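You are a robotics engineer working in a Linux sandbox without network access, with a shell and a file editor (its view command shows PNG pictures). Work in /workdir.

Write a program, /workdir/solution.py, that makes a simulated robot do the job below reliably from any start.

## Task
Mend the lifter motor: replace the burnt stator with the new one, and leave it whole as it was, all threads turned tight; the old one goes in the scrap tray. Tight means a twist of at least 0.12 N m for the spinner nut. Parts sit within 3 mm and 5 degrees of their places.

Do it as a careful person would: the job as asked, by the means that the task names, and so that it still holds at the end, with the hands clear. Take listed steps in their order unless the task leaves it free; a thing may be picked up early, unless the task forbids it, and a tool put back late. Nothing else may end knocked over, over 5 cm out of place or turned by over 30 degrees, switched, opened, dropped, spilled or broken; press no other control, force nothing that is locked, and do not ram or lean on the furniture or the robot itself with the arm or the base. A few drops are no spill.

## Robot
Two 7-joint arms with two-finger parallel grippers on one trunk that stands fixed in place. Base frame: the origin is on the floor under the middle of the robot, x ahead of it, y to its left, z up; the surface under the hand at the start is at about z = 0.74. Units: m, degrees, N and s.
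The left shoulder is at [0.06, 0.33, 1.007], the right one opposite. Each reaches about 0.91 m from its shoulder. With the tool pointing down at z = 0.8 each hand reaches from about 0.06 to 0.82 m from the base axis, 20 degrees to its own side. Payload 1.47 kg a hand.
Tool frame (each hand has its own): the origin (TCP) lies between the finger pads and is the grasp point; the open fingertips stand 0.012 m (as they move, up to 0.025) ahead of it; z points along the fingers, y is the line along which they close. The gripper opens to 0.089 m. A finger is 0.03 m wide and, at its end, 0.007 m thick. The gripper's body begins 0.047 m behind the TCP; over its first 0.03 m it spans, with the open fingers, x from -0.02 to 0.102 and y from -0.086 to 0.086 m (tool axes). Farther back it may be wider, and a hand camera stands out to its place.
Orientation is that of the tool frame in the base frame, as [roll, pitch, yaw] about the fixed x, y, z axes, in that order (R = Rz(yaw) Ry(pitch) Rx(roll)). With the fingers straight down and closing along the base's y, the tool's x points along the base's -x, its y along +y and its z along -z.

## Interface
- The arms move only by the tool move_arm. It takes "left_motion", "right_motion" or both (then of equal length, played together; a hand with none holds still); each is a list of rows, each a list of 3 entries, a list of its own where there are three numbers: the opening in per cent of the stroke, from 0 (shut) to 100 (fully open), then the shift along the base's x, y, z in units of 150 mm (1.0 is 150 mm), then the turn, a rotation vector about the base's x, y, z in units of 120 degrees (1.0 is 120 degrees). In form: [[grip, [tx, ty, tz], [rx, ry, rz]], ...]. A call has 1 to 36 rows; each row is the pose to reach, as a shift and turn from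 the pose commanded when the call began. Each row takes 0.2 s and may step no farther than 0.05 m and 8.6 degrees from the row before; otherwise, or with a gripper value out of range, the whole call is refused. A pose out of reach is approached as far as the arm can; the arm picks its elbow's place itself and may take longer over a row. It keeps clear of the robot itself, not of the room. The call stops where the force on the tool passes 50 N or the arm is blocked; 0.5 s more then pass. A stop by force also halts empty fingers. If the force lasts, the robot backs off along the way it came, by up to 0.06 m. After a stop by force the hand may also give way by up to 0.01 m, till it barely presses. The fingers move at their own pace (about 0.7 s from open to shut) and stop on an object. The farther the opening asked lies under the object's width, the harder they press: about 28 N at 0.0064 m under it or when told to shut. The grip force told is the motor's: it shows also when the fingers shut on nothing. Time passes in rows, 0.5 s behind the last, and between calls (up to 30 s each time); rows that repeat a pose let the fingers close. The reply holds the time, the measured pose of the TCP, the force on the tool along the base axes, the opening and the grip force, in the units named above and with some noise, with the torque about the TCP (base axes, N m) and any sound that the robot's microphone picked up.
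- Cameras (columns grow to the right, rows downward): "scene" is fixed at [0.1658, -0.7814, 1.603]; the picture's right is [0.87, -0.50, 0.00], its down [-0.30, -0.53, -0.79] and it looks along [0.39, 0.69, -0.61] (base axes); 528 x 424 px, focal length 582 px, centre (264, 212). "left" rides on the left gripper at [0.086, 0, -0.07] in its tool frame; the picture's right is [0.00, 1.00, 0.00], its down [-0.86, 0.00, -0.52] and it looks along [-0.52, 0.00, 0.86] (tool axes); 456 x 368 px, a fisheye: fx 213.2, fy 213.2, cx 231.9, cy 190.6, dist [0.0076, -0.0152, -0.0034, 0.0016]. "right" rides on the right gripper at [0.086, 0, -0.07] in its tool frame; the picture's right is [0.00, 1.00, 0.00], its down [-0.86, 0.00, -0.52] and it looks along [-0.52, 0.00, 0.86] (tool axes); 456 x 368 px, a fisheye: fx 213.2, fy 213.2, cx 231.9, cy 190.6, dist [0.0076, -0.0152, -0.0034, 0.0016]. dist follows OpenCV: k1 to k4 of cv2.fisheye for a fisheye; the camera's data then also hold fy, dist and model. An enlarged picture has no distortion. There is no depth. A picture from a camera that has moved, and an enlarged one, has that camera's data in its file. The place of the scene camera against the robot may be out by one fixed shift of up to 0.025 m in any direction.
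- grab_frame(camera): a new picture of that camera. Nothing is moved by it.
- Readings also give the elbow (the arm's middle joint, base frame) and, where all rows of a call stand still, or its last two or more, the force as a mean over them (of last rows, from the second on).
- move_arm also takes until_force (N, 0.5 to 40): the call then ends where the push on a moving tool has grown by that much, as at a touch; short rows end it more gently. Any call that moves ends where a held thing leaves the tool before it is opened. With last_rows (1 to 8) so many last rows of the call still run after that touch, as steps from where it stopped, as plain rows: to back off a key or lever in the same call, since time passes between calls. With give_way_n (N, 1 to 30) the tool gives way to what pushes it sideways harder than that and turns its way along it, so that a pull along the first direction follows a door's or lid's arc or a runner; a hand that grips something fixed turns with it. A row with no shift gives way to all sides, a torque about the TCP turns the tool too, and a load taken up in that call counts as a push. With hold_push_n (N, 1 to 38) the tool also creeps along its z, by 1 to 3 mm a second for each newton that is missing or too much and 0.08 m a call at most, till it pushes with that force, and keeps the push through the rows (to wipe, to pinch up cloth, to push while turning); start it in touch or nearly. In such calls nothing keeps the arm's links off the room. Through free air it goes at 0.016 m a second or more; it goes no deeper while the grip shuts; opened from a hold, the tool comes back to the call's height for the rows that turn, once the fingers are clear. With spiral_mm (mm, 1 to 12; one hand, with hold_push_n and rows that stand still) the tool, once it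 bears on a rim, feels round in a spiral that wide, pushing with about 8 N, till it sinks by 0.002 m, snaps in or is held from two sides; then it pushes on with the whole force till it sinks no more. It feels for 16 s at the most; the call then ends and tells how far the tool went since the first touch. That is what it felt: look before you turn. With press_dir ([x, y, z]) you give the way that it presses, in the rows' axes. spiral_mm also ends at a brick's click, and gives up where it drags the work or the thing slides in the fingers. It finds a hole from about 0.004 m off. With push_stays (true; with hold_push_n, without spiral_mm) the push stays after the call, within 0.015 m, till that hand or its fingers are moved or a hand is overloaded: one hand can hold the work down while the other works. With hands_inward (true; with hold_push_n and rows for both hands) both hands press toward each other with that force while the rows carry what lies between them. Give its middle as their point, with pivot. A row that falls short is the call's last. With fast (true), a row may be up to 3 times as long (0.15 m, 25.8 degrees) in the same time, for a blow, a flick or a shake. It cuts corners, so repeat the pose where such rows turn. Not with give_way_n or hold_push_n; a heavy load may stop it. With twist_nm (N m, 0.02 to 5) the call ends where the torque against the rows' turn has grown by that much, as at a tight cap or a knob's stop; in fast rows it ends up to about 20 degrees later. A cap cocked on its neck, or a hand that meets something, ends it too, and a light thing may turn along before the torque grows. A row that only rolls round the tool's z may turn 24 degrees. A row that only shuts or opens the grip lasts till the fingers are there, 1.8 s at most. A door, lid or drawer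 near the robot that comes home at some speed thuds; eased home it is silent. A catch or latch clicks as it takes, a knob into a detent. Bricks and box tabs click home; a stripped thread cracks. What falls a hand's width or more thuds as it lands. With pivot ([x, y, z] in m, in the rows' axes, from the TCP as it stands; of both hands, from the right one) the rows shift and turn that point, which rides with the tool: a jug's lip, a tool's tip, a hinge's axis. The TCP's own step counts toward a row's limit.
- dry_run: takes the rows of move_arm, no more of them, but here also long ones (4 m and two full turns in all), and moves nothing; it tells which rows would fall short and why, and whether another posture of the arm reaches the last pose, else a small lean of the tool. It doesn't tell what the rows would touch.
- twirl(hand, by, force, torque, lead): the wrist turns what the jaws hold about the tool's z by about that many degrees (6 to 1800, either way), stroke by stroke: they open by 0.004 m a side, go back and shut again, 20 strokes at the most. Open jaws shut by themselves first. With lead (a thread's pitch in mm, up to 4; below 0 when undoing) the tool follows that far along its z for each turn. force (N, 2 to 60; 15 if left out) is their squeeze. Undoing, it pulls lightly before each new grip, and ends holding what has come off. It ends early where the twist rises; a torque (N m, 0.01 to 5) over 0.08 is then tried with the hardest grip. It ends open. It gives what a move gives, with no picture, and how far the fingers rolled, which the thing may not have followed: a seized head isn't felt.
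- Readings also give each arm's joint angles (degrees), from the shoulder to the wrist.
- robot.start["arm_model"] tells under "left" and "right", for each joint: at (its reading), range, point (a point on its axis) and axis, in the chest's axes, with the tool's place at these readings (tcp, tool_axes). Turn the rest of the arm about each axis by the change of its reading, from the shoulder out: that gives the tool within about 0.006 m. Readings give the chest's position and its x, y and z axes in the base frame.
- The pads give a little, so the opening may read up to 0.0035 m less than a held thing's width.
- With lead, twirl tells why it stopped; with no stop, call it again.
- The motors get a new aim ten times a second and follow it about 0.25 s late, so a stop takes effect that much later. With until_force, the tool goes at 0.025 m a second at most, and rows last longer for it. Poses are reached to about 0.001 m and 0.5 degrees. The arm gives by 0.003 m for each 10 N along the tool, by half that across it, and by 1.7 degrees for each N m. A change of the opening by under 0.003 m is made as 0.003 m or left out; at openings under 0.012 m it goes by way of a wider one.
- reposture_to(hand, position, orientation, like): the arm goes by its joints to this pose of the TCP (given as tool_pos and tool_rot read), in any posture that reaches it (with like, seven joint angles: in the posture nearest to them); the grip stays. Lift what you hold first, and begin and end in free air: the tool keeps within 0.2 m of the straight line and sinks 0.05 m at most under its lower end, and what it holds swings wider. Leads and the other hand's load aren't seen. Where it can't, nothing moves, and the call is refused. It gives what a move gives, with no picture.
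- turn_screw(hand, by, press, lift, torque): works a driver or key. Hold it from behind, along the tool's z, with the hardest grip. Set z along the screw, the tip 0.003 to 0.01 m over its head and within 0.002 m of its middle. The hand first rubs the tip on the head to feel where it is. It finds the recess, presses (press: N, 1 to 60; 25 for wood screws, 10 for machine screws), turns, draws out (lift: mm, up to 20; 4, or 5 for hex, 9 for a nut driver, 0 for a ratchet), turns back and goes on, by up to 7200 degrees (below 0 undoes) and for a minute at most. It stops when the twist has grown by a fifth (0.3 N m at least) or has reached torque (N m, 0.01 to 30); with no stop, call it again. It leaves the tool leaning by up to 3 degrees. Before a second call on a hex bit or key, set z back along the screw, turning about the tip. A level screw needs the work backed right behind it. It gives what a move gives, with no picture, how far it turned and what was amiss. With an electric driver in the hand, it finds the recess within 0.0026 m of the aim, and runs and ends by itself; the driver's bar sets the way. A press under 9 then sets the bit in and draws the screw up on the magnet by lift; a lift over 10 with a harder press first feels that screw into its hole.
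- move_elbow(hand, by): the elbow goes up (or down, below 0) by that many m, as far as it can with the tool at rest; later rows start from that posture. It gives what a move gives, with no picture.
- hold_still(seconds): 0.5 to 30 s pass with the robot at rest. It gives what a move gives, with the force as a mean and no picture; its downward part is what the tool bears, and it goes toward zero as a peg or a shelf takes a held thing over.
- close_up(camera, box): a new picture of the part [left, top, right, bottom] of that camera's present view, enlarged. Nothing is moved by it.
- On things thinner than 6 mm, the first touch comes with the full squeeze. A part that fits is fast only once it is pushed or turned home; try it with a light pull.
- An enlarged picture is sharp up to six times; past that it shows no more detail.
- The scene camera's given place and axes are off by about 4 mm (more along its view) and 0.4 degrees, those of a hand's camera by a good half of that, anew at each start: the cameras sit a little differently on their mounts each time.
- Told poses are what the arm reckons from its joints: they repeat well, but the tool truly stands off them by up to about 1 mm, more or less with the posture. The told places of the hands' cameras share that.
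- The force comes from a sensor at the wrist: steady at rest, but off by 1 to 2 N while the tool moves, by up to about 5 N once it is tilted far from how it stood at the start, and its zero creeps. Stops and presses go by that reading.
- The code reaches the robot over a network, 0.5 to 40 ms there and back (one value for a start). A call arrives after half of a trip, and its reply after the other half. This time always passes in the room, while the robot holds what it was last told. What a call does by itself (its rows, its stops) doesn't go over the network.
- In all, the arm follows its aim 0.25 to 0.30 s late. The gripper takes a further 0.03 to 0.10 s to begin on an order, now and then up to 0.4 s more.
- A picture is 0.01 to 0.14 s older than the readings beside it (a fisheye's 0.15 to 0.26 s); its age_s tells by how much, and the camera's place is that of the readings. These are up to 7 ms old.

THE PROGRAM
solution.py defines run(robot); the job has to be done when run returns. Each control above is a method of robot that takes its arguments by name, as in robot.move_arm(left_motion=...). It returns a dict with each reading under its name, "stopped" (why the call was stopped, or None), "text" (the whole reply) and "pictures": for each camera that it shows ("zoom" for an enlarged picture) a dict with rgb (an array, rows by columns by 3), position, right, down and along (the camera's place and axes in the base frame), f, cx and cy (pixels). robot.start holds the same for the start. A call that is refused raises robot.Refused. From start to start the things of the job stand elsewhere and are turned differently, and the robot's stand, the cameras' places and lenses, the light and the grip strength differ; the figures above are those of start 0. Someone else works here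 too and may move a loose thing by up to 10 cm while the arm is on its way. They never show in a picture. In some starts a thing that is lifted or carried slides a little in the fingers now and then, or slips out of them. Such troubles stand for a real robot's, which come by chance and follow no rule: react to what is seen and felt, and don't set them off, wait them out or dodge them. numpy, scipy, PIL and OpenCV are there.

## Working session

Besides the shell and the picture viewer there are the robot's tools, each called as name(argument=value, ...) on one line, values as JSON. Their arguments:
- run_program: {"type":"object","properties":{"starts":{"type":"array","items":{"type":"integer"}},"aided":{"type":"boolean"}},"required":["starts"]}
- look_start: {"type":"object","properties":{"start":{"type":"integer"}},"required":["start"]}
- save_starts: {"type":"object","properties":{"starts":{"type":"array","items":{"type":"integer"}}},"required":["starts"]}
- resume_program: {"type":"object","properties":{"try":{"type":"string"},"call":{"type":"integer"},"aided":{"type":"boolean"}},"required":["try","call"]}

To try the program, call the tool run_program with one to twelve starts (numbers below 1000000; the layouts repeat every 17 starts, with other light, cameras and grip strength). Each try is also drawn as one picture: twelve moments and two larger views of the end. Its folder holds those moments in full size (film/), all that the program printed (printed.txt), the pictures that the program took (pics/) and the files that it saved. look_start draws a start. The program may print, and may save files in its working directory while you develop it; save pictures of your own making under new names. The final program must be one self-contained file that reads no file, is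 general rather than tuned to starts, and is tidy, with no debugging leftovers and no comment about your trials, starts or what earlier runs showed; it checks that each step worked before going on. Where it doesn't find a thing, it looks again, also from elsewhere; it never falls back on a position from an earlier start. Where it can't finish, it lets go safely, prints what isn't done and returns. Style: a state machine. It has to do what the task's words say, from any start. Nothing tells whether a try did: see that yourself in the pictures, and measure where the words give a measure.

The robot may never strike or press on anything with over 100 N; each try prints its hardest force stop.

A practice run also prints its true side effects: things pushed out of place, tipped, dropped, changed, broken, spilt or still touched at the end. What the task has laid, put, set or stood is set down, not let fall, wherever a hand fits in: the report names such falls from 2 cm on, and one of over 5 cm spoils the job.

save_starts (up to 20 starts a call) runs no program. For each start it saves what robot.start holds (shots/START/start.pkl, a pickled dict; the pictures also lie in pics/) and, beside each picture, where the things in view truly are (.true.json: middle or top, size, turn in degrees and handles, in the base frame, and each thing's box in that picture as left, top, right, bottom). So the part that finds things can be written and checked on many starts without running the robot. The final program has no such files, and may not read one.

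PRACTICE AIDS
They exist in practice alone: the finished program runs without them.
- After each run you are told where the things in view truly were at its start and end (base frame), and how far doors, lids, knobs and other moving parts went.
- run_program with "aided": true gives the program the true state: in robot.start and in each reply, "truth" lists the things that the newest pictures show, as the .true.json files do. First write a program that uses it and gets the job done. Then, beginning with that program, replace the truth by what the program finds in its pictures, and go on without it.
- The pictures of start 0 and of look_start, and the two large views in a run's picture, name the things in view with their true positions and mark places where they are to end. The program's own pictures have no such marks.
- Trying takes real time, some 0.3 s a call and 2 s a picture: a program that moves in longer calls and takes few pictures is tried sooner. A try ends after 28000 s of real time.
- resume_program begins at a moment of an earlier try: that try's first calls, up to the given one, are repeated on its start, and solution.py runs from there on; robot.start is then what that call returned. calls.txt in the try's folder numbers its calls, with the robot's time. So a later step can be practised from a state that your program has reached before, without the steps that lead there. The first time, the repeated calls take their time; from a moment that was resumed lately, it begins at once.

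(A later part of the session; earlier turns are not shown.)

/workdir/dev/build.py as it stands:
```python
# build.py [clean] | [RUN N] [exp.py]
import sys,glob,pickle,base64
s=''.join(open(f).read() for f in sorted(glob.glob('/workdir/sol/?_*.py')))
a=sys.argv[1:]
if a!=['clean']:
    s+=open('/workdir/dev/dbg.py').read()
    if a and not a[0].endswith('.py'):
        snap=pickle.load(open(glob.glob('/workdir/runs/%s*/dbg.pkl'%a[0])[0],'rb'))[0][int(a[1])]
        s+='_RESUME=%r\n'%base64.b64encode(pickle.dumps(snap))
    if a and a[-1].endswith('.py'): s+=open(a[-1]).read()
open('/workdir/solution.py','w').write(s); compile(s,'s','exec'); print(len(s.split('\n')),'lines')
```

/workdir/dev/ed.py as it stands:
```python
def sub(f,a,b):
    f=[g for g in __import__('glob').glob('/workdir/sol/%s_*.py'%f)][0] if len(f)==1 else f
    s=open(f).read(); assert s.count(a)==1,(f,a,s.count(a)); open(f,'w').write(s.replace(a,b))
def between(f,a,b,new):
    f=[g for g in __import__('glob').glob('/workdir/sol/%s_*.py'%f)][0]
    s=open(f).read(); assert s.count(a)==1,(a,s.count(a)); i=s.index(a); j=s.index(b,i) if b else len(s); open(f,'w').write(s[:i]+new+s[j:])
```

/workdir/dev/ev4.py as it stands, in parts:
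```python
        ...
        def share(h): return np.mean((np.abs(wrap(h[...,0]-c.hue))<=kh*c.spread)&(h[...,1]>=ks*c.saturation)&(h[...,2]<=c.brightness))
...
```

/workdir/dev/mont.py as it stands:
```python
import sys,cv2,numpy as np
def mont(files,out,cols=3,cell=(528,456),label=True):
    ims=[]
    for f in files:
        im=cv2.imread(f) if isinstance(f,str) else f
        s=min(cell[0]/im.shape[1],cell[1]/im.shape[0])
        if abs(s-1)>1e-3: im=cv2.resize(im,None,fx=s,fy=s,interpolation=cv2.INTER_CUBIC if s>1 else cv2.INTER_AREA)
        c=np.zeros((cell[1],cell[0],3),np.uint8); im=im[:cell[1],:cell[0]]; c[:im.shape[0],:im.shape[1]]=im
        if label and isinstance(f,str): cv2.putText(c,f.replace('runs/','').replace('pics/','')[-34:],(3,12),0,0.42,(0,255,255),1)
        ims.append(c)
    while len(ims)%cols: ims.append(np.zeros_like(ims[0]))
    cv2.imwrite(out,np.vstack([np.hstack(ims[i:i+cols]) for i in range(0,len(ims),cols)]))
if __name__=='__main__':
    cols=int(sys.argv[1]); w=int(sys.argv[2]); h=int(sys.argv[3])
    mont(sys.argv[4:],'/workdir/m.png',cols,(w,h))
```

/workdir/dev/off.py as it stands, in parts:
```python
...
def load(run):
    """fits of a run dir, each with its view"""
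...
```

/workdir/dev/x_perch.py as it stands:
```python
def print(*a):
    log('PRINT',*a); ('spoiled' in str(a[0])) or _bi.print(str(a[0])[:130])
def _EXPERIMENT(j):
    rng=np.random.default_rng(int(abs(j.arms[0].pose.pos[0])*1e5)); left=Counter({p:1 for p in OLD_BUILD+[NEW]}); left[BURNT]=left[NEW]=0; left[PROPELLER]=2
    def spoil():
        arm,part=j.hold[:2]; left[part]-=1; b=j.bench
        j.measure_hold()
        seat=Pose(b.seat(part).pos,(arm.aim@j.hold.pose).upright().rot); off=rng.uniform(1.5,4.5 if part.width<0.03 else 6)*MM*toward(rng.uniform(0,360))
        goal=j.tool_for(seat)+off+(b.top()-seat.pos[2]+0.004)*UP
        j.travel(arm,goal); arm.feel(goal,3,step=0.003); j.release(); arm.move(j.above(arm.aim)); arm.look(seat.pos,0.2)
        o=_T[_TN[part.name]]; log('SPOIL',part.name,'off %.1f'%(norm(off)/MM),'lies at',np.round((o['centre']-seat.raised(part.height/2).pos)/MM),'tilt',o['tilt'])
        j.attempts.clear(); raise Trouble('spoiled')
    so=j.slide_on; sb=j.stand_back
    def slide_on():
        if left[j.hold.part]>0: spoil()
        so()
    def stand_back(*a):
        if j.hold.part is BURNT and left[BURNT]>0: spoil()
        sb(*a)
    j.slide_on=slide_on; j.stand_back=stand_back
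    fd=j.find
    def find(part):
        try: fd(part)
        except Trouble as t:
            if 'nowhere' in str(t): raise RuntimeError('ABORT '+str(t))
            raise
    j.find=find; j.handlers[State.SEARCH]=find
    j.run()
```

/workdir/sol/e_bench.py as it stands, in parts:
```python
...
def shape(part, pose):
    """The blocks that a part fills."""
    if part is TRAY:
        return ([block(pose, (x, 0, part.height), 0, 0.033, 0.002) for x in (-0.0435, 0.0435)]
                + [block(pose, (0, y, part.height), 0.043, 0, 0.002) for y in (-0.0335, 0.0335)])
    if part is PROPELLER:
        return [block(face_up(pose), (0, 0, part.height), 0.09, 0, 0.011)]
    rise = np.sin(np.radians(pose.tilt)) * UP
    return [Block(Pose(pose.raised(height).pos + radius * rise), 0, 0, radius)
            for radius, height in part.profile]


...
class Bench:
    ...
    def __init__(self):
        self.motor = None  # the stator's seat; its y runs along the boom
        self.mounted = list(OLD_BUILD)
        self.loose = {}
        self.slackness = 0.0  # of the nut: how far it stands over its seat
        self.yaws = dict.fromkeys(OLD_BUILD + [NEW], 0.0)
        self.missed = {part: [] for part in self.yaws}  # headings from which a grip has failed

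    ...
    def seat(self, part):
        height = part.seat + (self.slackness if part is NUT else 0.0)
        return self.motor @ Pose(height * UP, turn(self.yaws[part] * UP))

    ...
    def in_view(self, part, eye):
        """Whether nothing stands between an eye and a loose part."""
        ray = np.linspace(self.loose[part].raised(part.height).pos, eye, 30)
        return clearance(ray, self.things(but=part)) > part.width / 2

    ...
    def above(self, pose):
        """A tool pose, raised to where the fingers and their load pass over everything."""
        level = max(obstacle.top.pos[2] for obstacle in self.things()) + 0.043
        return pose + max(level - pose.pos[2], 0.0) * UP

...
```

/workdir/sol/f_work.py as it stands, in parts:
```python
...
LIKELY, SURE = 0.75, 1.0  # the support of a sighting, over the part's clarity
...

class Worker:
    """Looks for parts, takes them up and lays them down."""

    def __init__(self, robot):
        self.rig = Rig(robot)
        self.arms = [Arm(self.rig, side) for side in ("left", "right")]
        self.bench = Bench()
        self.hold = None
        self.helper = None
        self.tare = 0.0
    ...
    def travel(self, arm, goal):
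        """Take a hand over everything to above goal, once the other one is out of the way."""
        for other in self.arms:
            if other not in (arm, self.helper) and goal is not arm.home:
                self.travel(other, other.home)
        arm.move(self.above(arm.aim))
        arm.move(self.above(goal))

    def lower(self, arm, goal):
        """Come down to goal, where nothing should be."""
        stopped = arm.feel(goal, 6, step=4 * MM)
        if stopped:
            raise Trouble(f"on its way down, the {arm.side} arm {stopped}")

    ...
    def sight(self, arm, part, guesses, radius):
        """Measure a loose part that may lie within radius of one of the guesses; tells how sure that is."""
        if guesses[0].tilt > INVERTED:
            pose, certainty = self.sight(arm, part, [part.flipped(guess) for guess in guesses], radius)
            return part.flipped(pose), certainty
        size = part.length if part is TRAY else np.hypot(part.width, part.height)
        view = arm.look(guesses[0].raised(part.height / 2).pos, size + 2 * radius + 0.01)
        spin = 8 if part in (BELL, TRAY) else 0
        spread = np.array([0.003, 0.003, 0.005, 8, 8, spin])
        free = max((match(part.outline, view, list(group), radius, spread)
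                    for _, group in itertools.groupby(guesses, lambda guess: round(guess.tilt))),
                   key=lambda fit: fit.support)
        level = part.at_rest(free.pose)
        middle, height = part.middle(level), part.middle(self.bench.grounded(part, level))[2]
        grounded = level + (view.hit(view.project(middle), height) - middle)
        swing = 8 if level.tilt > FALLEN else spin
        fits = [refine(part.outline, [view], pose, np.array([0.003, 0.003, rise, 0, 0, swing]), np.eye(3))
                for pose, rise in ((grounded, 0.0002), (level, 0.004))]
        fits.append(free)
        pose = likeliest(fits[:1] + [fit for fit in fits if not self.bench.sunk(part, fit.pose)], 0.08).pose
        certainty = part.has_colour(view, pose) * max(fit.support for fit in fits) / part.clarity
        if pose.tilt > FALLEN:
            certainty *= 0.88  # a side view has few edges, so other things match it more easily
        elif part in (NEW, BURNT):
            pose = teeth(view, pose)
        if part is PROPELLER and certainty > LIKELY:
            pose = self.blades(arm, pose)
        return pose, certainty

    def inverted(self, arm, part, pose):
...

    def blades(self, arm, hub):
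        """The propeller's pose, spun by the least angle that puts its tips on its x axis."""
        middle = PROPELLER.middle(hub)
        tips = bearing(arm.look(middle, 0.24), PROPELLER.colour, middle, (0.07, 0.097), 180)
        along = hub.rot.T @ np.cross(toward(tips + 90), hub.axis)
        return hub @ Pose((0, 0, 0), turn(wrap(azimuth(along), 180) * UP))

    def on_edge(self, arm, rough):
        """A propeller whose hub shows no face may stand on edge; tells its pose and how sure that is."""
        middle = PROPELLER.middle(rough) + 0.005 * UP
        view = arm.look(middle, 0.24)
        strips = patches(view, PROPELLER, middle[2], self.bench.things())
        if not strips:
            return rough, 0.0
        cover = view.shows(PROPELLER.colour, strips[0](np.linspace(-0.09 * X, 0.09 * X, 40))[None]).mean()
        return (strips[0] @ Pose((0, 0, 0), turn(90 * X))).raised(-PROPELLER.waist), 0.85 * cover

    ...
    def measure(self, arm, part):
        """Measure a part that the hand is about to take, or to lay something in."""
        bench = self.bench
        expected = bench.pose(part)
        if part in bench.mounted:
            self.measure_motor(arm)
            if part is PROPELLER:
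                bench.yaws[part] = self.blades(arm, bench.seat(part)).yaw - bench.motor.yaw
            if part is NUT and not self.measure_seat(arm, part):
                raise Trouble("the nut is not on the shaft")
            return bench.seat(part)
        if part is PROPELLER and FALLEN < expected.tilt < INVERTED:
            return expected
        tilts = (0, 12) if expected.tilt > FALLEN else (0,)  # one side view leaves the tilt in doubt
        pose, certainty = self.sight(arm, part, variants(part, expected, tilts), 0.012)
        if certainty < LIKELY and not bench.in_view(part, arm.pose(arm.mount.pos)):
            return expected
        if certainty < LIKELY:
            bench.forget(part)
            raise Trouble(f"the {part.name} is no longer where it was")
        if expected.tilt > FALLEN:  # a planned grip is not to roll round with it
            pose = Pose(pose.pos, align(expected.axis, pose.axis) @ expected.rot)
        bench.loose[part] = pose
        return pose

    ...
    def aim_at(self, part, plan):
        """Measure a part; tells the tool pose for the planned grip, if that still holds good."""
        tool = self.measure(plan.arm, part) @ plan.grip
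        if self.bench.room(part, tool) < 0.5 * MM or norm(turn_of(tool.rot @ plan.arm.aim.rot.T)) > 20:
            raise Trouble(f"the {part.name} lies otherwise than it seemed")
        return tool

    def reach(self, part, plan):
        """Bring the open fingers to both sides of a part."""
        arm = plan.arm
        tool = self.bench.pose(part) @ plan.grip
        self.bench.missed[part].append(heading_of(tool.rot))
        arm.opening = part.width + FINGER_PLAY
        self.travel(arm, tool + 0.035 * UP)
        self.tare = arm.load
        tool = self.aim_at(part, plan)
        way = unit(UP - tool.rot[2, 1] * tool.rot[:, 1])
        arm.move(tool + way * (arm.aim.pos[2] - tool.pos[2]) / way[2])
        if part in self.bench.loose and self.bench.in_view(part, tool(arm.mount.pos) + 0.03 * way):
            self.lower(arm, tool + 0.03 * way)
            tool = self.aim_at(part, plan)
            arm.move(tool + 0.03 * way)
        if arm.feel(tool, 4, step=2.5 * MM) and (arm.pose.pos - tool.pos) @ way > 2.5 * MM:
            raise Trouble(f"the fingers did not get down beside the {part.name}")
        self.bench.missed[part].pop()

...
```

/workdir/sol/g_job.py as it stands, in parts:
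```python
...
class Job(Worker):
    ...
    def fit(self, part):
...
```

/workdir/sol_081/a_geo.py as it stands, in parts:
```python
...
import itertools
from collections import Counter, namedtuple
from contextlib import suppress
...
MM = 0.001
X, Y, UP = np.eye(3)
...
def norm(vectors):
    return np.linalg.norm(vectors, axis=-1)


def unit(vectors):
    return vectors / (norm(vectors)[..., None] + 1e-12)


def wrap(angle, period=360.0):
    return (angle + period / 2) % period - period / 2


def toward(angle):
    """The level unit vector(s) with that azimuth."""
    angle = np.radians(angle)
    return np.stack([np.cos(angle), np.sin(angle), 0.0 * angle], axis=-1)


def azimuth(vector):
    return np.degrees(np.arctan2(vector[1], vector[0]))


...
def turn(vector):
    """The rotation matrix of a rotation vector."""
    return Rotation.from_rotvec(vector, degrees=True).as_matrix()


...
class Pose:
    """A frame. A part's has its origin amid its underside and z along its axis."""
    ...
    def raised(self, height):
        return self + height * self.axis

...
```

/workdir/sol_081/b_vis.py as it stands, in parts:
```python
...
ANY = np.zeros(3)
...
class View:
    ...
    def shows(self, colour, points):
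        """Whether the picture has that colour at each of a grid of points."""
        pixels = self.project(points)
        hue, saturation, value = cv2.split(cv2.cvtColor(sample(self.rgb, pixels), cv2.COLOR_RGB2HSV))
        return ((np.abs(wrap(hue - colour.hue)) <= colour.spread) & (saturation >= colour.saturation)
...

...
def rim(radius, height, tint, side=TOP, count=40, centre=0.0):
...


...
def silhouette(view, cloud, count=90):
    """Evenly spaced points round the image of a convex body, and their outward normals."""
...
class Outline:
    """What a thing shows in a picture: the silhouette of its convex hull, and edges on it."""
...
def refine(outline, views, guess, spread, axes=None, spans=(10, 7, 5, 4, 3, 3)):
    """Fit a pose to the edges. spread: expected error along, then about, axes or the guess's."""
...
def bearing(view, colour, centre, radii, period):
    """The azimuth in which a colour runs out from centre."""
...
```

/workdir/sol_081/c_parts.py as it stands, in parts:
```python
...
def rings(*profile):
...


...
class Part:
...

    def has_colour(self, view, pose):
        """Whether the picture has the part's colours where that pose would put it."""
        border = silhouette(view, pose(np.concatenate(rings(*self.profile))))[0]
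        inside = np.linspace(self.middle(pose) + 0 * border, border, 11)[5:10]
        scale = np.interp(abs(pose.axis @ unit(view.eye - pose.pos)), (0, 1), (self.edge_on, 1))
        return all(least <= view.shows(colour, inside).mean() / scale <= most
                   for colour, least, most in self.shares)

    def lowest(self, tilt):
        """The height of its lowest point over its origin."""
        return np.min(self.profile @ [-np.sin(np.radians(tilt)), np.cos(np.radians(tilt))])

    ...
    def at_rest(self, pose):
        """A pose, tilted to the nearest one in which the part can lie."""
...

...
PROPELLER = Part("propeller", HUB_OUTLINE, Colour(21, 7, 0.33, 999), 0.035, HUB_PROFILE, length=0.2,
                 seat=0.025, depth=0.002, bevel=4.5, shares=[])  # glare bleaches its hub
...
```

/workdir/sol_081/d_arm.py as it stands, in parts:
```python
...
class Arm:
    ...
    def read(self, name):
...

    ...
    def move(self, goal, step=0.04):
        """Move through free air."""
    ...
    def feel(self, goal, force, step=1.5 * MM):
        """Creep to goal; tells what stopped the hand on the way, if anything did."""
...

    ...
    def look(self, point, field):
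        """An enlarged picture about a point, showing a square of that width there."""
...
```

View /workdir/m.png

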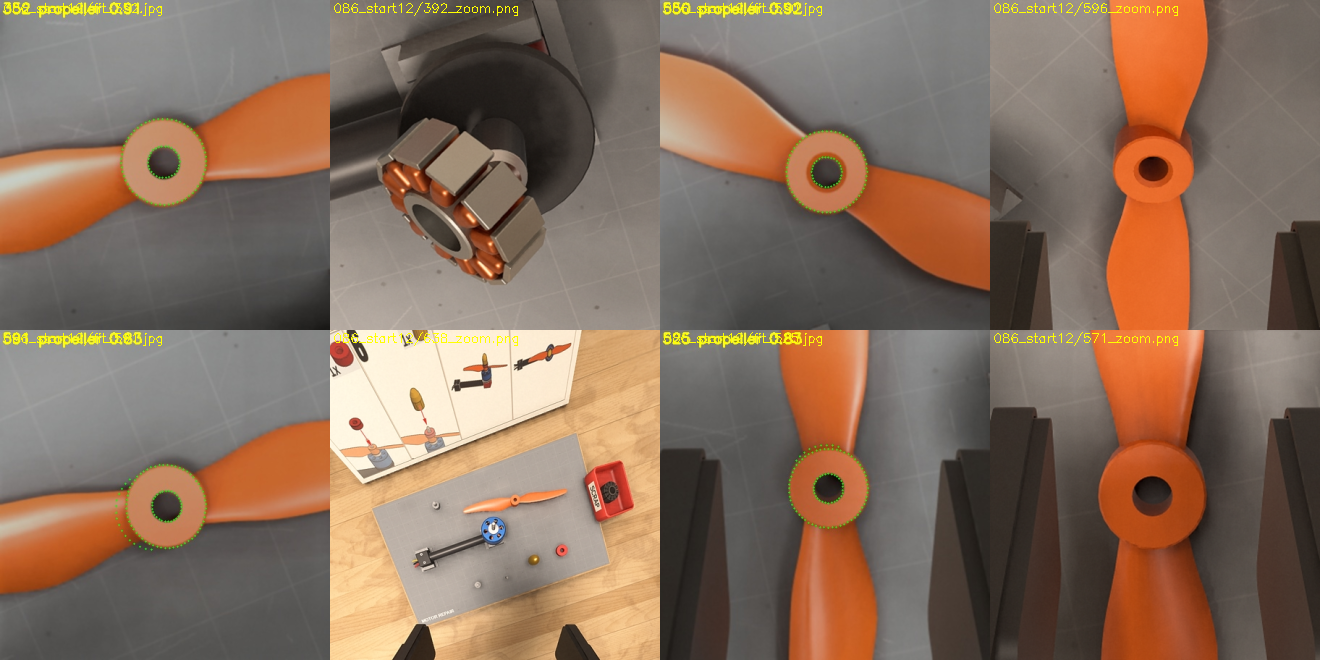

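```bash
cd /workdir && python - <<'E'
exec(open('dev/ed.py').read())
sub('f','''            pose = self.blades(arm, pose)
        return pose, certainty
''','''            pose, joined = self.blades(arm, pose)
            certainty *= joined  # the bell's collar has the outline of a hub
        return pose, certainty
''')
between('f','    def blades(self, arm, hub):','    def on_edge','''    def blades(self, arm, hub):
        """Spin a hub's pose to put the tips on its x axis; tells also whether blades are joined to it."""
        middle = PROPELLER.middle(hub)
        view = arm.look(middle, 0.24)
        tips = bearing(view, PROPELLER.colour, middle, (0.07, 0.097), 180)
        roots = middle + np.linspace(0.012, 0.06, 20)[:, None, None] * toward(tips + np.array([0.0, 180.0]))
        along = hub.rot.T @ np.cross(toward(tips + 90), hub.axis)
        spun = hub @ Pose((0, 0, 0), turn(wrap(azimuth(along), 180) * UP))
        return spun, view.shows(PROPELLER.colour, roots).mean() > 0.2

''')
sub('f','''        if part is PROPELLER:
            pose = self.blades(arm, pose)
''','''        if part is PROPELLER:
            pose, _ = self.blades(arm, pose)
''')
sub('f','self.blades(arm, bench.seat(part)).yaw','self.blades(arm, bench.seat(part))[0].yaw')
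sub('f','''        if certainty < LIKELY and not bench.in_view(part, arm.pose(arm.mount.pos)):
            return expected
''','''        found_again = len(bench.missed[part]) > 1
        if certainty < LIKELY and (found_again or not bench.in_view(part, arm.pose(arm.mount.pos))):
            return expected
''')
sub('e','''self.missed = {part: [] for part in self.yaws}''','''self.missed = defaultdict(list)''')
sub('a','from collections import Counter, namedtuple','from collections import Counter, defaultdict, namedtuple')
sub('f','''        self.travel(arm, tool + 0.035 * UP)
        self.tare = arm.load
        tool = self.aim_at(part, plan)
        way = unit(UP - tool.rot[2, 1] * tool.rot[:, 1])
        arm.move(tool + way * (arm.aim.pos[2] - tool.pos[2]) / way[2])
        if part in self.bench.loose and self.bench.in_view(part, tool(arm.mount.pos) + 0.03 * way):
            self.lower(arm, tool + 0.03 * way)
            tool = self.aim_at(part, plan)
            arm.move(tool + 0.03 * way)
        if arm.feel(tool, 4, step=2.5 * MM) and (arm.pose.pos - tool.pos) @ way > 2.5 * MM:
''','''        level = self.above(tool + 0.035 * UP).pos[2]
        self.travel(arm, drawn_up(tool, level - tool.pos[2]))
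        self.tare = arm.load
        tool = self.aim_at(part, plan)
        arm.move(drawn_up(tool, level - tool.pos[2]))
        if part in self.bench.loose and self.bench.in_view(part, drawn_up(tool, 0.03)(arm.mount.pos)):
            self.lower(arm, drawn_up(tool, 0.03))
            tool = self.aim_at(part, plan)
            arm.move(drawn_up(tool, 0.03))
        if arm.feel(tool, 4, step=2.5 * MM) and arm.pose.pos[2] - tool.pos[2] > 2.5 * MM:
''')
sub('f','''class Worker:
''','''def drawn_up(tool, rise):
    """A tool pose, raised in the plane of its fingers, so that they clear what stood between them."""
    way = UP - tool.rot[2, 1] * tool.rot[:, 1]
    return tool + rise / way[2] * way


class Worker:
''')
E
grep -n "def toward" -A5 sol/a_geo.py; python dev/build.py dev/x_perch.py
```

```text
39:def toward(angle):
40-    """The level unit vector(s) with that azimuth."""
41-    angle = np.radians(angle)
42-    return np.stack([np.cos(angle), np.sin(angle), 0.0 * angle], axis=-1)
43-
44-
2104 lines
```

```bash
cd /workdir && sed -i 's/left\[BURNT\]=left\[NEW\]=0; left\[PROPELLER\]=2/left[BURNT]=left[NEW]=left[BELL]=0; left[PROPELLER]=3/' dev/x_perch.py && python dev/build.py dev/x_perch.py
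```

```text
2104 lines
```

run_program(starts=[9,12,1,6], aided=true)

```text
start 9: the program ran to its end; ended at 893 s after 407 calls; force stops 0; side effects: none; picture: runs/089_start9/film.png
truly, at the start (base frame, m): new stator middle [0.689, -0.152, 0.747], turned 95.0 degrees; lifter propeller middle [0.64, 0.08, 0.808], turned -90.0 degrees; propeller washer middle [0.64, 0.08, 0.816], turned -90.0 degrees; motor bell middle [0.64, 0.08, 0.804], turned -90.0 degrees; spinner nut middle [0.64, 0.08, 0.832], turned -90.0 degrees; scrap tray top [0.728, 0.124, 0.758], turned 179.0 degrees; motor boom middle [0.64, 0.146, 0.774], turned -90.0 degrees; motor repair board middle [0.64, 0.08, 0.755], turned -90.0 degrees; scrap tray middle [0.728, 0.124, 0.766], turned 179.0 degrees; orange crew t-shirt middle [0.399, -0.5, 0.77], its own corners (two of the hem, then the upper outer ends) [[0.321, -0.479, 0.742], [0.387, -0.529, 0.745], [0.386, -0.586, 0.741], [0.343, -0.411, 0.741]], the middle of its top edge [0.497, -0.525, 0.749], 18% lying open
truly, at the end (base frame, m): new stator middle [0.641, 0.08, 0.785], turned 120.0 degrees; lifter propeller middle [0.687, 0.078, 0.777], turned -103.0 degrees; propeller washer middle [0.561, 0.2, 0.757], turned -81.0 degrees; motor bell middle [0.641, 0.08, 0.804], turned -90.0 degrees; spinner nut middle [0.56, 0.011, 0.766], turned -116.0 degrees; burnt stator middle [0.729, 0.123, 0.765], turned -166.0 degrees; scrap tray top [0.728, 0.124, 0.758], turned 179.0 degrees; orange crew t-shirt middle [0.399, -0.5, 0.77], its own corners (two of the hem, then the upper outer ends) [[0.321, -0.479, 0.742], [0.387, -0.529, 0.745], [0.386, -0.586, 0.741], [0.343, -0.411, 0.741]], the middle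 of its top edge [0.497, -0.525, 0.749], 18% lying open; motor boom middle [0.641, 0.145, 0.774], turned -90.0 degrees; motor repair board middle [0.64, 0.08, 0.755], turned -90.0 degrees; scrap tray middle [0.728, 0.124, 0.766], turned 179.0 degrees; video plug middle [0.453, 0.708, 0.746], turned 90.0 degrees
Setback while trying to fit the new stator: the new stator is no longer where it was.
Setback while trying to fit the propeller: the propeller is no longer where it was.
Setback while trying to fit the propeller: the propeller is no longer where it was.
Setback while trying to fit the propeller: the propeller is no longer where it was.
Setback while trying to fit the propeller: the propeller is no longer where it was.
Not done: could not fit the propeller, nor do what follows.

start 12: the program ran to its end; ended at 1160 s after 454 calls; force stops 0; side effects: none; picture: runs/089_start12/film.png
truly, at the start (base frame, m): new stator middle [0.737, 0.085, 0.761], turned 35.0 degrees; lifter propeller middle [0.64, 0.13, 0.808], turned -90.0 degrees; propeller washer middle [0.64, 0.13, 0.816], turned -90.0 degrees; motor bell middle [0.64, 0.13, 0.804], turned -90.0 degrees; spinner nut middle [0.64, 0.13, 0.832], turned -90.0 degrees; scrap tray top [0.644, -0.098, 0.754], turned -176.0 degrees; scrap tray middle [0.644, -0.1, 0.761], turned -176.0 degrees; motor repair board middle [0.64, 0.13, 0.755], turned -90.0 degrees
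truly, at the end (base frame, m): new stator middle [0.641, 0.131, 0.785], turned 61.0 degrees; lifter propeller middle [0.64, 0.131, 0.808], turned -90.0 degrees; propeller washer middle [0.64, 0.131, 0.816], turned -81.0 degrees; motor bell middle [0.64, 0.13, 0.804], turned -90.0 degrees; spinner nut middle [0.64, 0.13, 0.832], turned 35.0 degrees; burnt stator middle [0.644, -0.104, 0.759], turned 137.0 degrees; scrap tray top [0.644, -0.101, 0.753], turned -179.0 degrees; orange crew t-shirt middle [0.398, -0.45, 0.77], its own corners (two of the hem, then the upper outer ends) [[0.321, -0.429, 0.742], [0.387, -0.479, 0.745], [0.386, -0.536, 0.741], [0.343, -0.361, 0.741]], the middle of its top edge [0.497, -0.475, 0.749], 18% lying open; motor boom middle [0.64, 0.196, 0.774], turned -90.0 degrees; motor repair board middle [0.641, 0.13, 0.755], turned -90.0 degrees; scrap tray middle [0.644, -0.103, 0.761], turned -179.0 degrees
Setback while trying to stand the spinner nut up: the spinner nut lies otherwise than it seemed.
The motor is mended, and the burnt stator lies in the scrap tray.

start 1: the program ran to its end; ended at 762 s after 372 calls; force stops 0; side effects: none; picture: runs/089_start1/film.png
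truly, at the start (base frame, m): new stator middle [0.708, 0.103, 0.761], turned 44.0 degrees; lifter propeller middle [0.74, 0.18, 0.808], turned -90.0 degrees; propeller washer middle [0.74, 0.18, 0.816], turned -90.0 degrees; motor bell middle [0.74, 0.18, 0.804], turned -90.0 degrees; spinner nut middle [0.74, 0.18, 0.832], turned -90.0 degrees; scrap tray top [0.751, -0.054, 0.754], turned -57.0 degrees; motor boom middle [0.74, 0.245, 0.774], turned -90.0 degrees; motor repair board middle [0.74, 0.18, 0.755], turned -90.0 degrees
truly, at the end (base frame, m): new stator middle [0.741, 0.18, 0.785], turned 30.0 degrees; lifter propeller middle [0.777, 0.184, 0.759], turned -97.0 degrees; propeller washer middle [0.66, 0.049, 0.757], turned -96.0 degrees; motor bell middle [0.741, 0.18, 0.804], turned -86.0 degrees; spinner nut middle [0.65, 0.129, 0.766], turned -90.0 degrees; burnt stator middle [0.752, -0.057, 0.76], turned -88.0 degrees; scrap tray top [0.751, -0.055, 0.754], turned -57.0 degrees; orange crew t-shirt middle [0.498, -0.4, 0.77], its own corners (two of the hem, then the upper outer ends) [[0.421, -0.379, 0.742], [0.487, -0.429, 0.745], [0.486, -0.486, 0.741], [0.443, -0.311, 0.741]], the middle of its top edge [0.597, -0.425, 0.749], 18% lying open; motor boom middle [0.741, 0.245, 0.774], turned -90.0 degrees; motor repair board middle [0.741, 0.18, 0.755], turned -90.0 degrees
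Setback while trying to pull off the bell: the bell slipped out of the fingers.
Setback while trying to push the propeller into the open: no hand has room to push it.
Setback while trying to push the propeller into the open: no hand has room to push it.
Setback while trying to push the propeller into the open: no hand has room to push it.
Setback while trying to push the propeller into the open: no hand has room to push it.
Setback while trying to push the propeller into the open: no hand has room to push it.
Setback while trying to push the propeller into the open: no hand has room to push it.
Setback while trying to push the propeller into the open: no hand has room to push it.
Setback while trying to push the propeller into the open: no hand has room to push it.
Not done: could not push the propeller into the open, nor do what follows.

start 6: the program ran to its end; ended at 1136 s after 514 calls; force stops 0; side effects: none; picture: runs/089_start6/film.png
truly, at the start (base frame, m): new stator middle [0.723, 0.141, 0.761], turned 149.0 degrees; lifter propeller middle [0.64, 0.13, 0.808], turned -90.0 degrees; propeller washer middle [0.64, 0.13, 0.816], turned -90.0 degrees; motor bell middle [0.64, 0.13, 0.804], turned -90.0 degrees; spinner nut middle [0.64, 0.13, 0.832], turned -90.0 degrees; burnt stator middle [0.64, 0.13, 0.785], turned -90.0 degrees; scrap tray top [0.67, -0.109, 0.753], turned 133.0 degrees; motor boom middle [0.64, 0.195, 0.774], turned -90.0 degrees; motor repair board middle [0.64, 0.13, 0.755], turned -90.0 degrees; scrap tray middle [0.67, -0.111, 0.761], turned 133.0 degrees
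truly, at the end (base frame, m): new stator middle [0.64, 0.13, 0.785], turned 120.0 degrees; lifter propeller middle [0.64, 0.13, 0.808], turned 91.0 degrees; propeller washer middle [0.64, 0.13, 0.816], turned 173.0 degrees; motor bell middle [0.64, 0.13, 0.804], turned -90.0 degrees; spinner nut middle [0.64, 0.13, 0.832], turned 62.0 degrees; burnt stator middle [0.67, -0.113, 0.76], turned -78.0 degrees; scrap tray top [0.67, -0.111, 0.753], turned 133.0 degrees; orange crew t-shirt middle [0.398, -0.45, 0.77], its own corners (two of the hem, then the upper outer ends) [[0.321, -0.429, 0.742], [0.387, -0.479, 0.745], [0.386, -0.536, 0.741], [0.343, -0.361, 0.741]], the middle of its top edge [0.497, -0.475, 0.749], 18% lying open; motor boom middle [0.64, 0.196, 0.774], turned -90.0 degrees; motor repair board middle [0.64, 0.13, 0.755], turned -90.0 degrees; scrap tray middle [0.67, -0.112, 0.761], turned 133.0 degrees
Setback while trying to stand the propeller up: the propeller is no longer where it was.
The motor is mended, and the burnt stator lies in the scrap tray.
```

```bash
cd /workdir && for s in 9 1; do echo == $s; grep -nE "SPOIL prop" -A2000 runs/089_start$s/log.txt | grep -E "STATE|SPOIL|FOUND|PRINT" | cut -c1-170 | head -34; done; python dev/mont.py 3 400 400 $(ls runs/089_start9/fit_*.jpg | tail -4) $(ls runs/089_start1/fit_*.jpg | tail -1) $(ls runs/089_start1/pics/*zoom.png | tail -1)
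```

```text
== 9
271:SPOIL propeller off 3.3 lies at [ 46.  -1. -31.] tilt 143
272-PRINT Setback while trying to fit the propeller: spoiled.
286-  FOUND propeller [0.6938 0.0724 0.7704] tilt 35 0.21/0.21/0.34/0.81* was None err [ 4.5 -3.8 -2.6] tt 143
291-STATE 238 FIT propeller t 567.0
297-PRINT Setback while trying to fit the propeller: the propeller is no longer where it was.
311-  FOUND propeller [0.6936 0.0723 0.7707] tilt 36 0.18/0.18/0.34/0.82* was None err [ 4.3 -3.9 -2.2] tt 143
316-STATE 250 FIT propeller t 583.9
350-  FOUND propeller [0.693  0.0722 0.7707] tilt 34 0.20/0.20/0.32/0.83* was [ -72. -123.  -11.] err [ 3.9 -4.1 -2.1] tt 145
358-  FOUND scrap tray [0.7292 0.122  0.7541] tilt 0 0.60*/0.60*/0.63/0.66 was [-0.  1. -0.] err [ 1.2 -2.   0.1] tt 0
363-STATE 281 FIT propeller t 646.1
369-PRINT Setback while trying to fit the propeller: the propeller is no longer where it was.
384-  FOUND propeller [0.6932 0.0718 0.7717] tilt 36 0.26/0.26/0.37/0.81* was None err [ 4.  -4.4 -1.3] tt 145
389-STATE 293 FIT propeller t 667.4
422-  FOUND propeller [0.693  0.0722 0.7711] tilt 35 0.23/0.23/0.33/0.81* was [ -72. -123.  -11.] err [ 3.8 -4.  -1.8] tt 145
431-STATE 322 FIT propeller t 727.3
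437-PRINT Setback while trying to fit the propeller: the propeller is no longer where it was.
451-  FOUND propeller [0.6932 0.0719 0.7709] tilt 33 0.23/0.23/0.31/0.81* was None err [ 4.1 -4.3 -1.9] tt 145
456-STATE 334 FIT propeller t 743.7
489-  FOUND propeller [0.6929 0.0728 0.771 ] tilt 30 0.41/0.41/0.33/0.80* was [ -72. -123.  -11.] err [ 4.1 -3.5 -1.7] tt 145
498-STATE 363 FIT propeller t 804.1
504-PRINT Setback while trying to fit the propeller: the propeller is no longer where it was.
518-  FOUND propeller [0.6928 0.0719 0.7707] tilt 33 0.20/0.20/0.32/0.81* was None err [ 3.8 -4.3 -2. ] tt 145
523-STATE 375 FIT propeller t 820.4
556-  FOUND propeller [0.6922 0.0722 0.7709] tilt 29 0.43/0.43/0.32/0.80* was [ -71. -123.  -11.] err [ 3.4 -4.1 -1.8] tt 145
564-  FOUND scrap tray [0.7289 0.1219 0.754 ] tilt 0 0.60*/0.60*/0.61/0.66 was [0. 0. 0.] err [ 0.9 -2.1  0. ] tt 0
570-PRINT Not done: could not fit the propeller, nor do what follows.
== 1
273:SPOIL propeller off 2.4 lies at [ 2. -1. 19.] tilt 34
274-PRINT Setback while trying to fit the propeller: spoiled.
326-  FOUND propeller [0.7409 0.1815 0.8224] tilt 33 0.16/0.16/0.24/0.94* was None err [ 0.6  1.5 -0.4] tt 34
331-STATE 258 MOVE propeller t 612.1
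363-  FOUND propeller [0.7766 0.1855 0.7536] tilt 0 0.91*/0.91* was [-76. -74.   7.] err [-0.4  1.5 -0.4] tt 0
372-STATE 292 SHOVE propeller t 674.1
373-PRINT Setback while trying to push the propeller into the open: no hand has room to push it.
383-  FOUND propeller [0.7768 0.1855 0.7536] tilt 0 0.89*/0.89* was None err [-0.2  1.5 -0.4] tt 0
388-STATE 301 SHOVE propeller t 682.7
389-PRINT Setback while trying to push the propeller into the open: no hand has room to push it.
400-  FOUND propeller [0.7769 0.1855 0.7536] tilt 0 0.89*/0.89* was None err [-0.1  1.5 -0.4] tt 0
405-STATE 311 SHOVE propeller t 693.5
406-PRINT Setback while trying to push the propeller into the open: no hand has room to push it.
417-  FOUND propeller [0.7767 0.1855 0.7536] tilt 0 0.84*/0.84* was None err [-0.3  1.5 -0.4] tt 0
422-STATE 321 SHOVE propeller t 704.2
423-PRINT Setback while trying to push the propeller into the open: no hand has room to push it.
434-  FOUND propeller [0.7768 0.1853 0.7536] tilt 0 0.88*/0.88* was None err [-0.2  1.3 -0.4] tt 0
439-STATE 331 SHOVE propeller t 714.9
440-PRINT Setback while trying to push the propeller into the open: no hand has room to push it.
451-  FOUND propeller [0.7765 0.1855 0.7536] tilt 0 0.78*/0.78* was None err [-0.5  1.5 -0.4] tt 0
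456-STATE 341 SHOVE propeller t 725.6
457-PRINT Setback while trying to push the propeller into the open: no hand has room to push it.
468-  FOUND propeller [0.7767 0.1856 0.7536] tilt 0 0.80*/0.80* was None err [-0.3  1.6 -0.4] tt 0
473-STATE 351 SHOVE propeller t 736.3
474-PRINT Setback while trying to push the propeller into the open: no hand has room to push it.
485-  FOUND propeller [0.7768 0.1857 0.7536] tilt 0 0.83*/0.83* was None err [-0.2  1.7 -0.4] tt 0
490-STATE 361 SHOVE propeller t 747.0
491-PRINT Setback while trying to push the propeller into the open: no hand has room to push it.
502-  FOUND propeller [0.7769 0.1854 0.7536] tilt 0 0.78*/0.78* was None err [-0.1  1.4 -0.4] tt 0
508-PRINT Not done: could not push the propeller into the open, nor do what follows.
```

View /workdir/m.png

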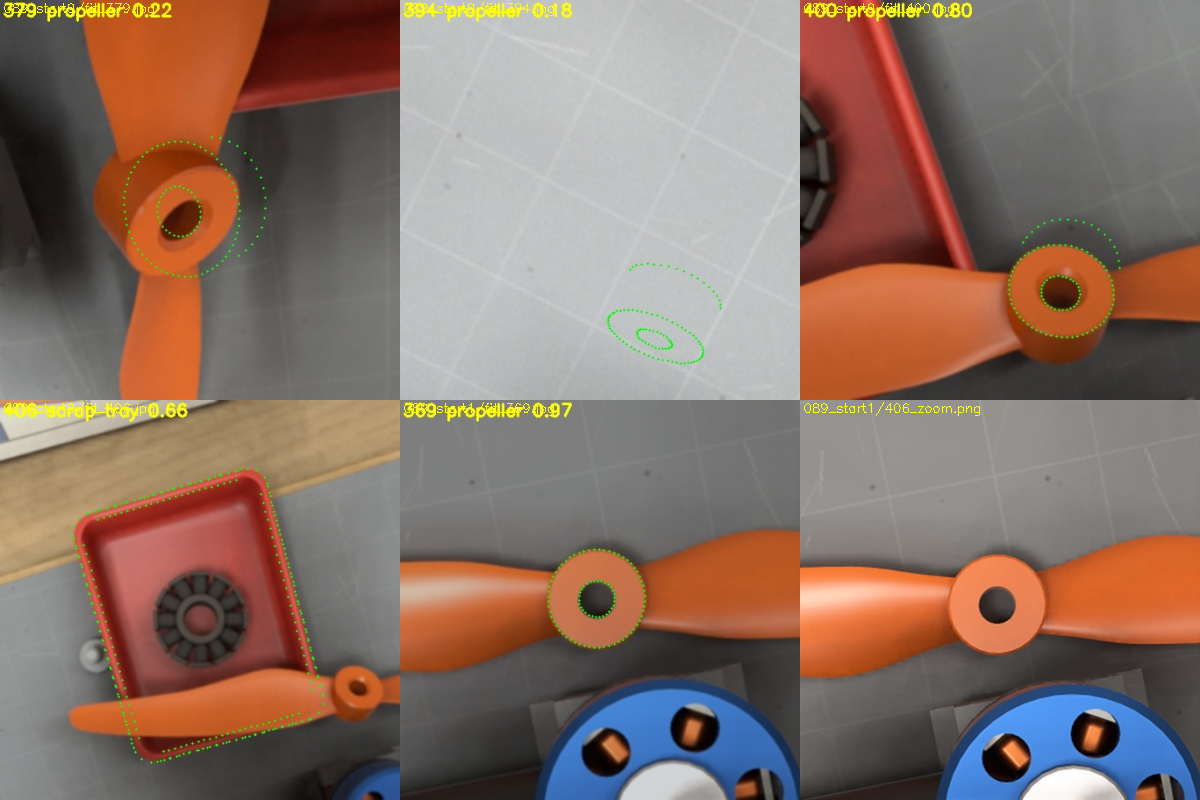

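```bash
cd /workdir && ls runs | wc -l; cat runs/*/printed.txt | grep -E "slipped|left the tool|left t$" | sed -E 's/Setback while trying to //; s/:.*//' | sort | uniq -c | sort -rn; grep -lE "propeller.*(slipped|left the tool)" runs/*/printed.txt | tr '\n' ' '
cat > dev/t_mirror.py <<'E'
exec(open('/workdir/dev/off.py').read())
for run,ns in (('089_start9',None),('088_start9',None)):
  for f in load(run):
    if f['name']=='propeller' and f['sup']>0.6 and f['P'].tilt>15:
        v,p=f['view'],f['P']; top=p.raised(PROPELLER.height).pos; ray=unit(v.eye-top)
        m=Pose(top,turn(180*ray)@p.rot).raised(-PROPELLER.height)
        g=refine(PROPELLER.outline,[v],m,np.array([0.003,0.003,0.005,8,8,0]))
        t=f['truth']['lifter propeller']
        bev=Outline([rim(PROPELLER.bevel,10,ANY,count=60)])
        print(run,f['n'],'%.2f tilt %.0f'%(f['sup'],p.tilt),'mirror %.2f tilt %.0f'%(g.support,g.pose.tilt),np.round((PROPELLER.middle(g.pose)-t['centre'])/MM,1),t['tilt'],'bevel %.2f'%refine(bev,[v],g.pose,np.array([0.0001]*2+[0]*4),spans=(3,3)).support)
E
python dev/t_mirror.py | head -14; grep -n "^def match" -A24 sol/b_vis.py
```

```text
311
     47 lay the burnt stator in the scrap tray
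     34 fit the new stator
     24 lift off the washer
     23 fit the bell
     19 pull off the bell
     13 unscrew the spinner nut
     12 fit the spinner nut
     10 fit the propeller
      9 fit the washer
      8 lift off the propeller
      1 stopped in row 8 (left hand)
      1 stand the propeller up
      1 lift off the new stator
      1 <run_path>.Trouble
      1     raise Trouble(f"the {part.name} slipped out of the fingers")
runs/027_start111/printed.txt runs/027_start112/printed.txt runs/027_start113/printed.txt runs/027_start114/printed.txt runs/027_start116/printed.txt runs/029_start111/printed.txt runs/029_start113/printed.txt runs/029_start116/printed.txt runs/029_start117/printed.txt runs/029_start118/printed.txt runs/036_start120/printed.txt runs/036_start121/printed.txt runs/036_start122/printed.txt runs/036_start123/printed.txt runs/036_start207/printed.txt runs/036_start209/printed.txt runs/051_start508/printed.txt runs/059_start802/printed.txt runs/073_start4104/printed.txt runs/076_start3/printed.txt 089_start9 236 0.81 tilt 35 mirror 0.69 tilt 35 [ 0.4 -0.9 -0. ] 143 bevel 0.70
089_start9 248 0.82 tilt 36 mirror 0.70 tilt 35 [ 0.2 -1.1 -0.1] 143 bevel 0.63
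089_start9 275 0.83 tilt 34 mirror 0.71 tilt 34 [ 0.  -1.2 -0.1] 145 bevel 0.63
089_start9 291 0.81 tilt 36 mirror 0.70 tilt 34 [-0.1 -1.5  0.4] 145 bevel 0.63
089_start9 318 0.81 tilt 35 mirror 0.69 tilt 33 [-0.1 -1.2  0.3] 145 bevel 0.65
089_start9 332 0.81 tilt 33 mirror 0.69 tilt 33 [ 0.3 -1.5  0.1] 145 bevel 0.63
089_start9 359 0.80 tilt 30 mirror 0.70 tilt 33 [ 0.6 -0.8  0.3] 145 bevel 0.72
089_start9 373 0.81 tilt 33 mirror 0.69 tilt 33 [-0.  -1.5 -0.1] 145 bevel 0.68
089_start9 400 0.80 tilt 29 mirror 0.70 tilt 33 [-0.1 -1.3  0.4] 145 bevel 0.72
088_start9 243 0.79 tilt 41 mirror 0.72 tilt 41 [ 0.2 -1.8 -1.1] 137 bevel 0.63
088_start9 255 0.80 tilt 42 mirror 0.73 tilt 42 [ 0.5 -1.9 -1.3] 137 bevel 0.62
088_start9 267 0.80 tilt 41 mirror 0.71 tilt 41 [ 0.1 -2.3 -1. ] 137 bevel 0.60
088_start9 279 0.80 tilt 41 mirror 0.74 tilt 41 [ 0.2 -2.1 -0.7] 137 bevel 0.62
088_start9 291 0.78 tilt 41 mirror 0.71 tilt 41 [ 0.2 -2.4 -1.4] 137 bevel 0.60
211:def match(outline, view, guesses, radius, spread, axes=None, tries=4):
212-    """The best fit of an outline that lies within radius of one of the guessed poses."""
213-    starts = slide(outline, view, guesses, radius)[:tries]
214-    return max((refine(outline, [view], pose, spread, axes) for pose in starts),
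215-               key=lambda fit: fit.support)
216-
217-
218-def patches(view, part, level, ignore=None, any_colour=False):
219-    """Rough poses of the patches of a part's colour on a level plane, the likeliest first."""
220-    cell = 1.5 * MM
221-    columns, rows = np.meshgrid(np.arange(400), np.arange(400))
222-    corner = view.hit(view.centre, level) - 200 * cell * (X + Y)
223-    points = corner + cell * np.dstack([columns, rows, 0 * rows])
224-    mask = view.stands_out(points) if any_colour else view.shows(part.colour, points)
225-    mask &= ~view.behind_fingers(points)
226-    if ignore:
227-        mask[mask] = ~covered(points[mask], view.eye, ignore)
228-
229-    def morph(image, operation, size):
230-        disc = cv2.getStructuringElement(cv2.MORPH_ELLIPSE, (int(size / cell) | 1,) * 2)
231-        return cv2.morphologyEx(image.astype(np.uint8), operation, disc)
232-
233-    if any_colour:
234-        mask = morph(morph(mask, cv2.MORPH_CLOSE, 5 * MM), cv2.MORPH_OPEN, 8 * MM)
235-    else:
```

```bash
cd /workdir && python - <<'E'
exec(open('dev/ed.py').read())
between('c','    def has_colour(self, view, pose):','    def lowest','''    def share(self, view, pose, colour):
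        """How much of the picture has a colour where that pose would put the part."""
        border = silhouette(view, pose(np.concatenate(rings(*self.profile))))[0]
        return view.shows(colour, np.linspace(self.middle(pose) + 0 * border, border, 11)[5:10]).mean()

    def has_colour(self, view, pose):
        scale = np.interp(abs(pose.axis @ unit(view.eye - pose.pos)), (0, 1), (self.edge_on, 1))
        return all(least <= self.share(view, pose, colour) / scale <= most for colour, least, most in self.shares)

''')
sub('f','''        level = part.at_rest(free.pose)
''','''        if part is PROPELLER and free.pose.tilt > 20:  # its face looks the same when it is tilted the other way
            face = free.pose.raised(part.height)
            twin = Pose(face.pos, turn(180 * unit(view.eye - face.pos)) @ face.rot).raised(-part.height)
            free = max(free, refine(part.outline, [view], twin, spread),
                       key=lambda fit: fit.support + 2 * part.share(view, fit.pose, part.colour))
        level = part.at_rest(free.pose)
''')
E
cat > dev/t_mirror.py <<'E'
exec(open('/workdir/dev/off.py').read())
for run in sorted(glob.glob('/workdir/runs/08[6-9]*')):
  k=0
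  for f in load(run):
    if f['name']=='propeller' and f['sup']>0.6 and f['P'].tilt>20 and k<4:
        k+=1
        v,p=f['view'],f['P']; top=p.raised(PROPELLER.height).pos; ray=unit(v.eye-top)
        m=Pose(top,turn(180*ray)@p.rot).raised(-PROPELLER.height)
        g=refine(PROPELLER.outline,[v],m,np.array([0.003,0.003,0.005,8,8,0]))
        t=f['truth']['lifter propeller']; e=lambda q:norm(PROPELLER.middle(q)-t['centre'])/MM; s=lambda q:PROPELLER.share(v,q,PROPELLER.colour)
        print(run[-11:],f['n'],'%.2f share %.2f err %.0f'%(f['sup'],s(p),e(p)),'| mirror %.2f share %.2f err %.0f'%(g.support,s(g.pose),e(g.pose)),t['tilt'])
E
python dev/t_mirror.py; awk 'length>115' sol/*.py
```

```text
/087_start9 451 0.90 share 1.00 err 1 | mirror 0.43 share 0.50 err 8 47
/087_start9 473 0.94 share 1.00 err 1 | mirror 0.44 share 0.50 err 8 47
/087_start9 498 0.93 share 1.00 err 1 | mirror 0.42 share 0.50 err 8 47
/087_start9 523 0.89 share 1.00 err 1 | mirror 0.43 share 0.50 err 8 47
/088_start1 281 0.95 share 1.00 err 1 | mirror 0.52 share 0.62 err 5 39
/088_start1 308 0.96 share 1.00 err 1 | mirror 0.55 share 0.62 err 5 39
/088_start1 337 0.96 share 1.00 err 1 | mirror 0.56 share 0.64 err 5 39
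/088_start1 364 0.98 share 1.00 err 1 | mirror 0.54 share 0.62 err 5 39
088_start12 233 0.95 share 1.00 err 2 | mirror 0.53 share 0.58 err 6 46
/088_start6 285 0.94 share 1.00 err 1 | mirror 0.55 share 0.65 err 5 37
/088_start6 317 0.95 share 1.00 err 1 | mirror 0.55 share 0.65 err 5 37
/088_start6 347 0.94 share 1.00 err 1 | mirror 0.54 share 0.66 err 5 37
/088_start6 380 0.96 share 1.00 err 1 | mirror 0.54 share 0.65 err 5 37
/088_start9 243 0.79 share 0.64 err 7 | mirror 0.72 share 1.00 err 2 137
/088_start9 255 0.80 share 0.63 err 7 | mirror 0.73 share 1.00 err 2 137
/088_start9 267 0.80 share 0.63 err 7 | mirror 0.71 share 1.00 err 2 137
/088_start9 279 0.80 share 0.64 err 7 | mirror 0.74 share 1.00 err 2 137
/089_start1 256 0.94 share 1.00 err 2 | mirror 0.52 share 0.62 err 7 34
/089_start1 261 0.90 share 0.99 err 1 | mirror 0.49 share 0.66 err 6 34
/089_start1 265 0.85 share 1.00 err 1 | mirror 0.55 share 0.66 err 6 34
/089_start6 286 0.95 share 1.00 err 1 | mirror 0.57 share 0.68 err 6 35
/089_start6 292 0.89 share 0.99 err 2 | mirror 0.59 share 0.97 err 3 35
/089_start6 296 0.92 share 0.99 err 3 | mirror 0.60 share 0.97 err 3 35
/089_start9 236 0.81 share 0.72 err 6 | mirror 0.69 share 1.00 err 1 143
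/089_start9 248 0.82 share 0.72 err 6 | mirror 0.70 share 1.00 err 1 143
/089_start9 275 0.83 share 0.74 err 6 | mirror 0.71 share 1.00 err 1 145
/089_start9 291 0.81 share 0.72 err 6 | mirror 0.70 share 1.00 err 2 145
```

```bash
cd /workdir && rm -rf sol_090 && cp -r sol sol_090 && python dev/build.py clean && cp solution.py dev/clean_090.py && python -m pyflakes solution.py 2>&1 | head; awk 'length>115' solution.py | wc -l; ls dev/x_*
```

```text
1981 lines
python3.13: No module named pyflakes
0
dev/x_blade.py
dev/x_drag.py
dev/x_flip.py
dev/x_look.py
dev/x_lost.py
dev/x_near.py
dev/x_perch.py
dev/x_pull.py
dev/x_pyaw.py
dev/x_tip.py
dev/x_wash.py
```

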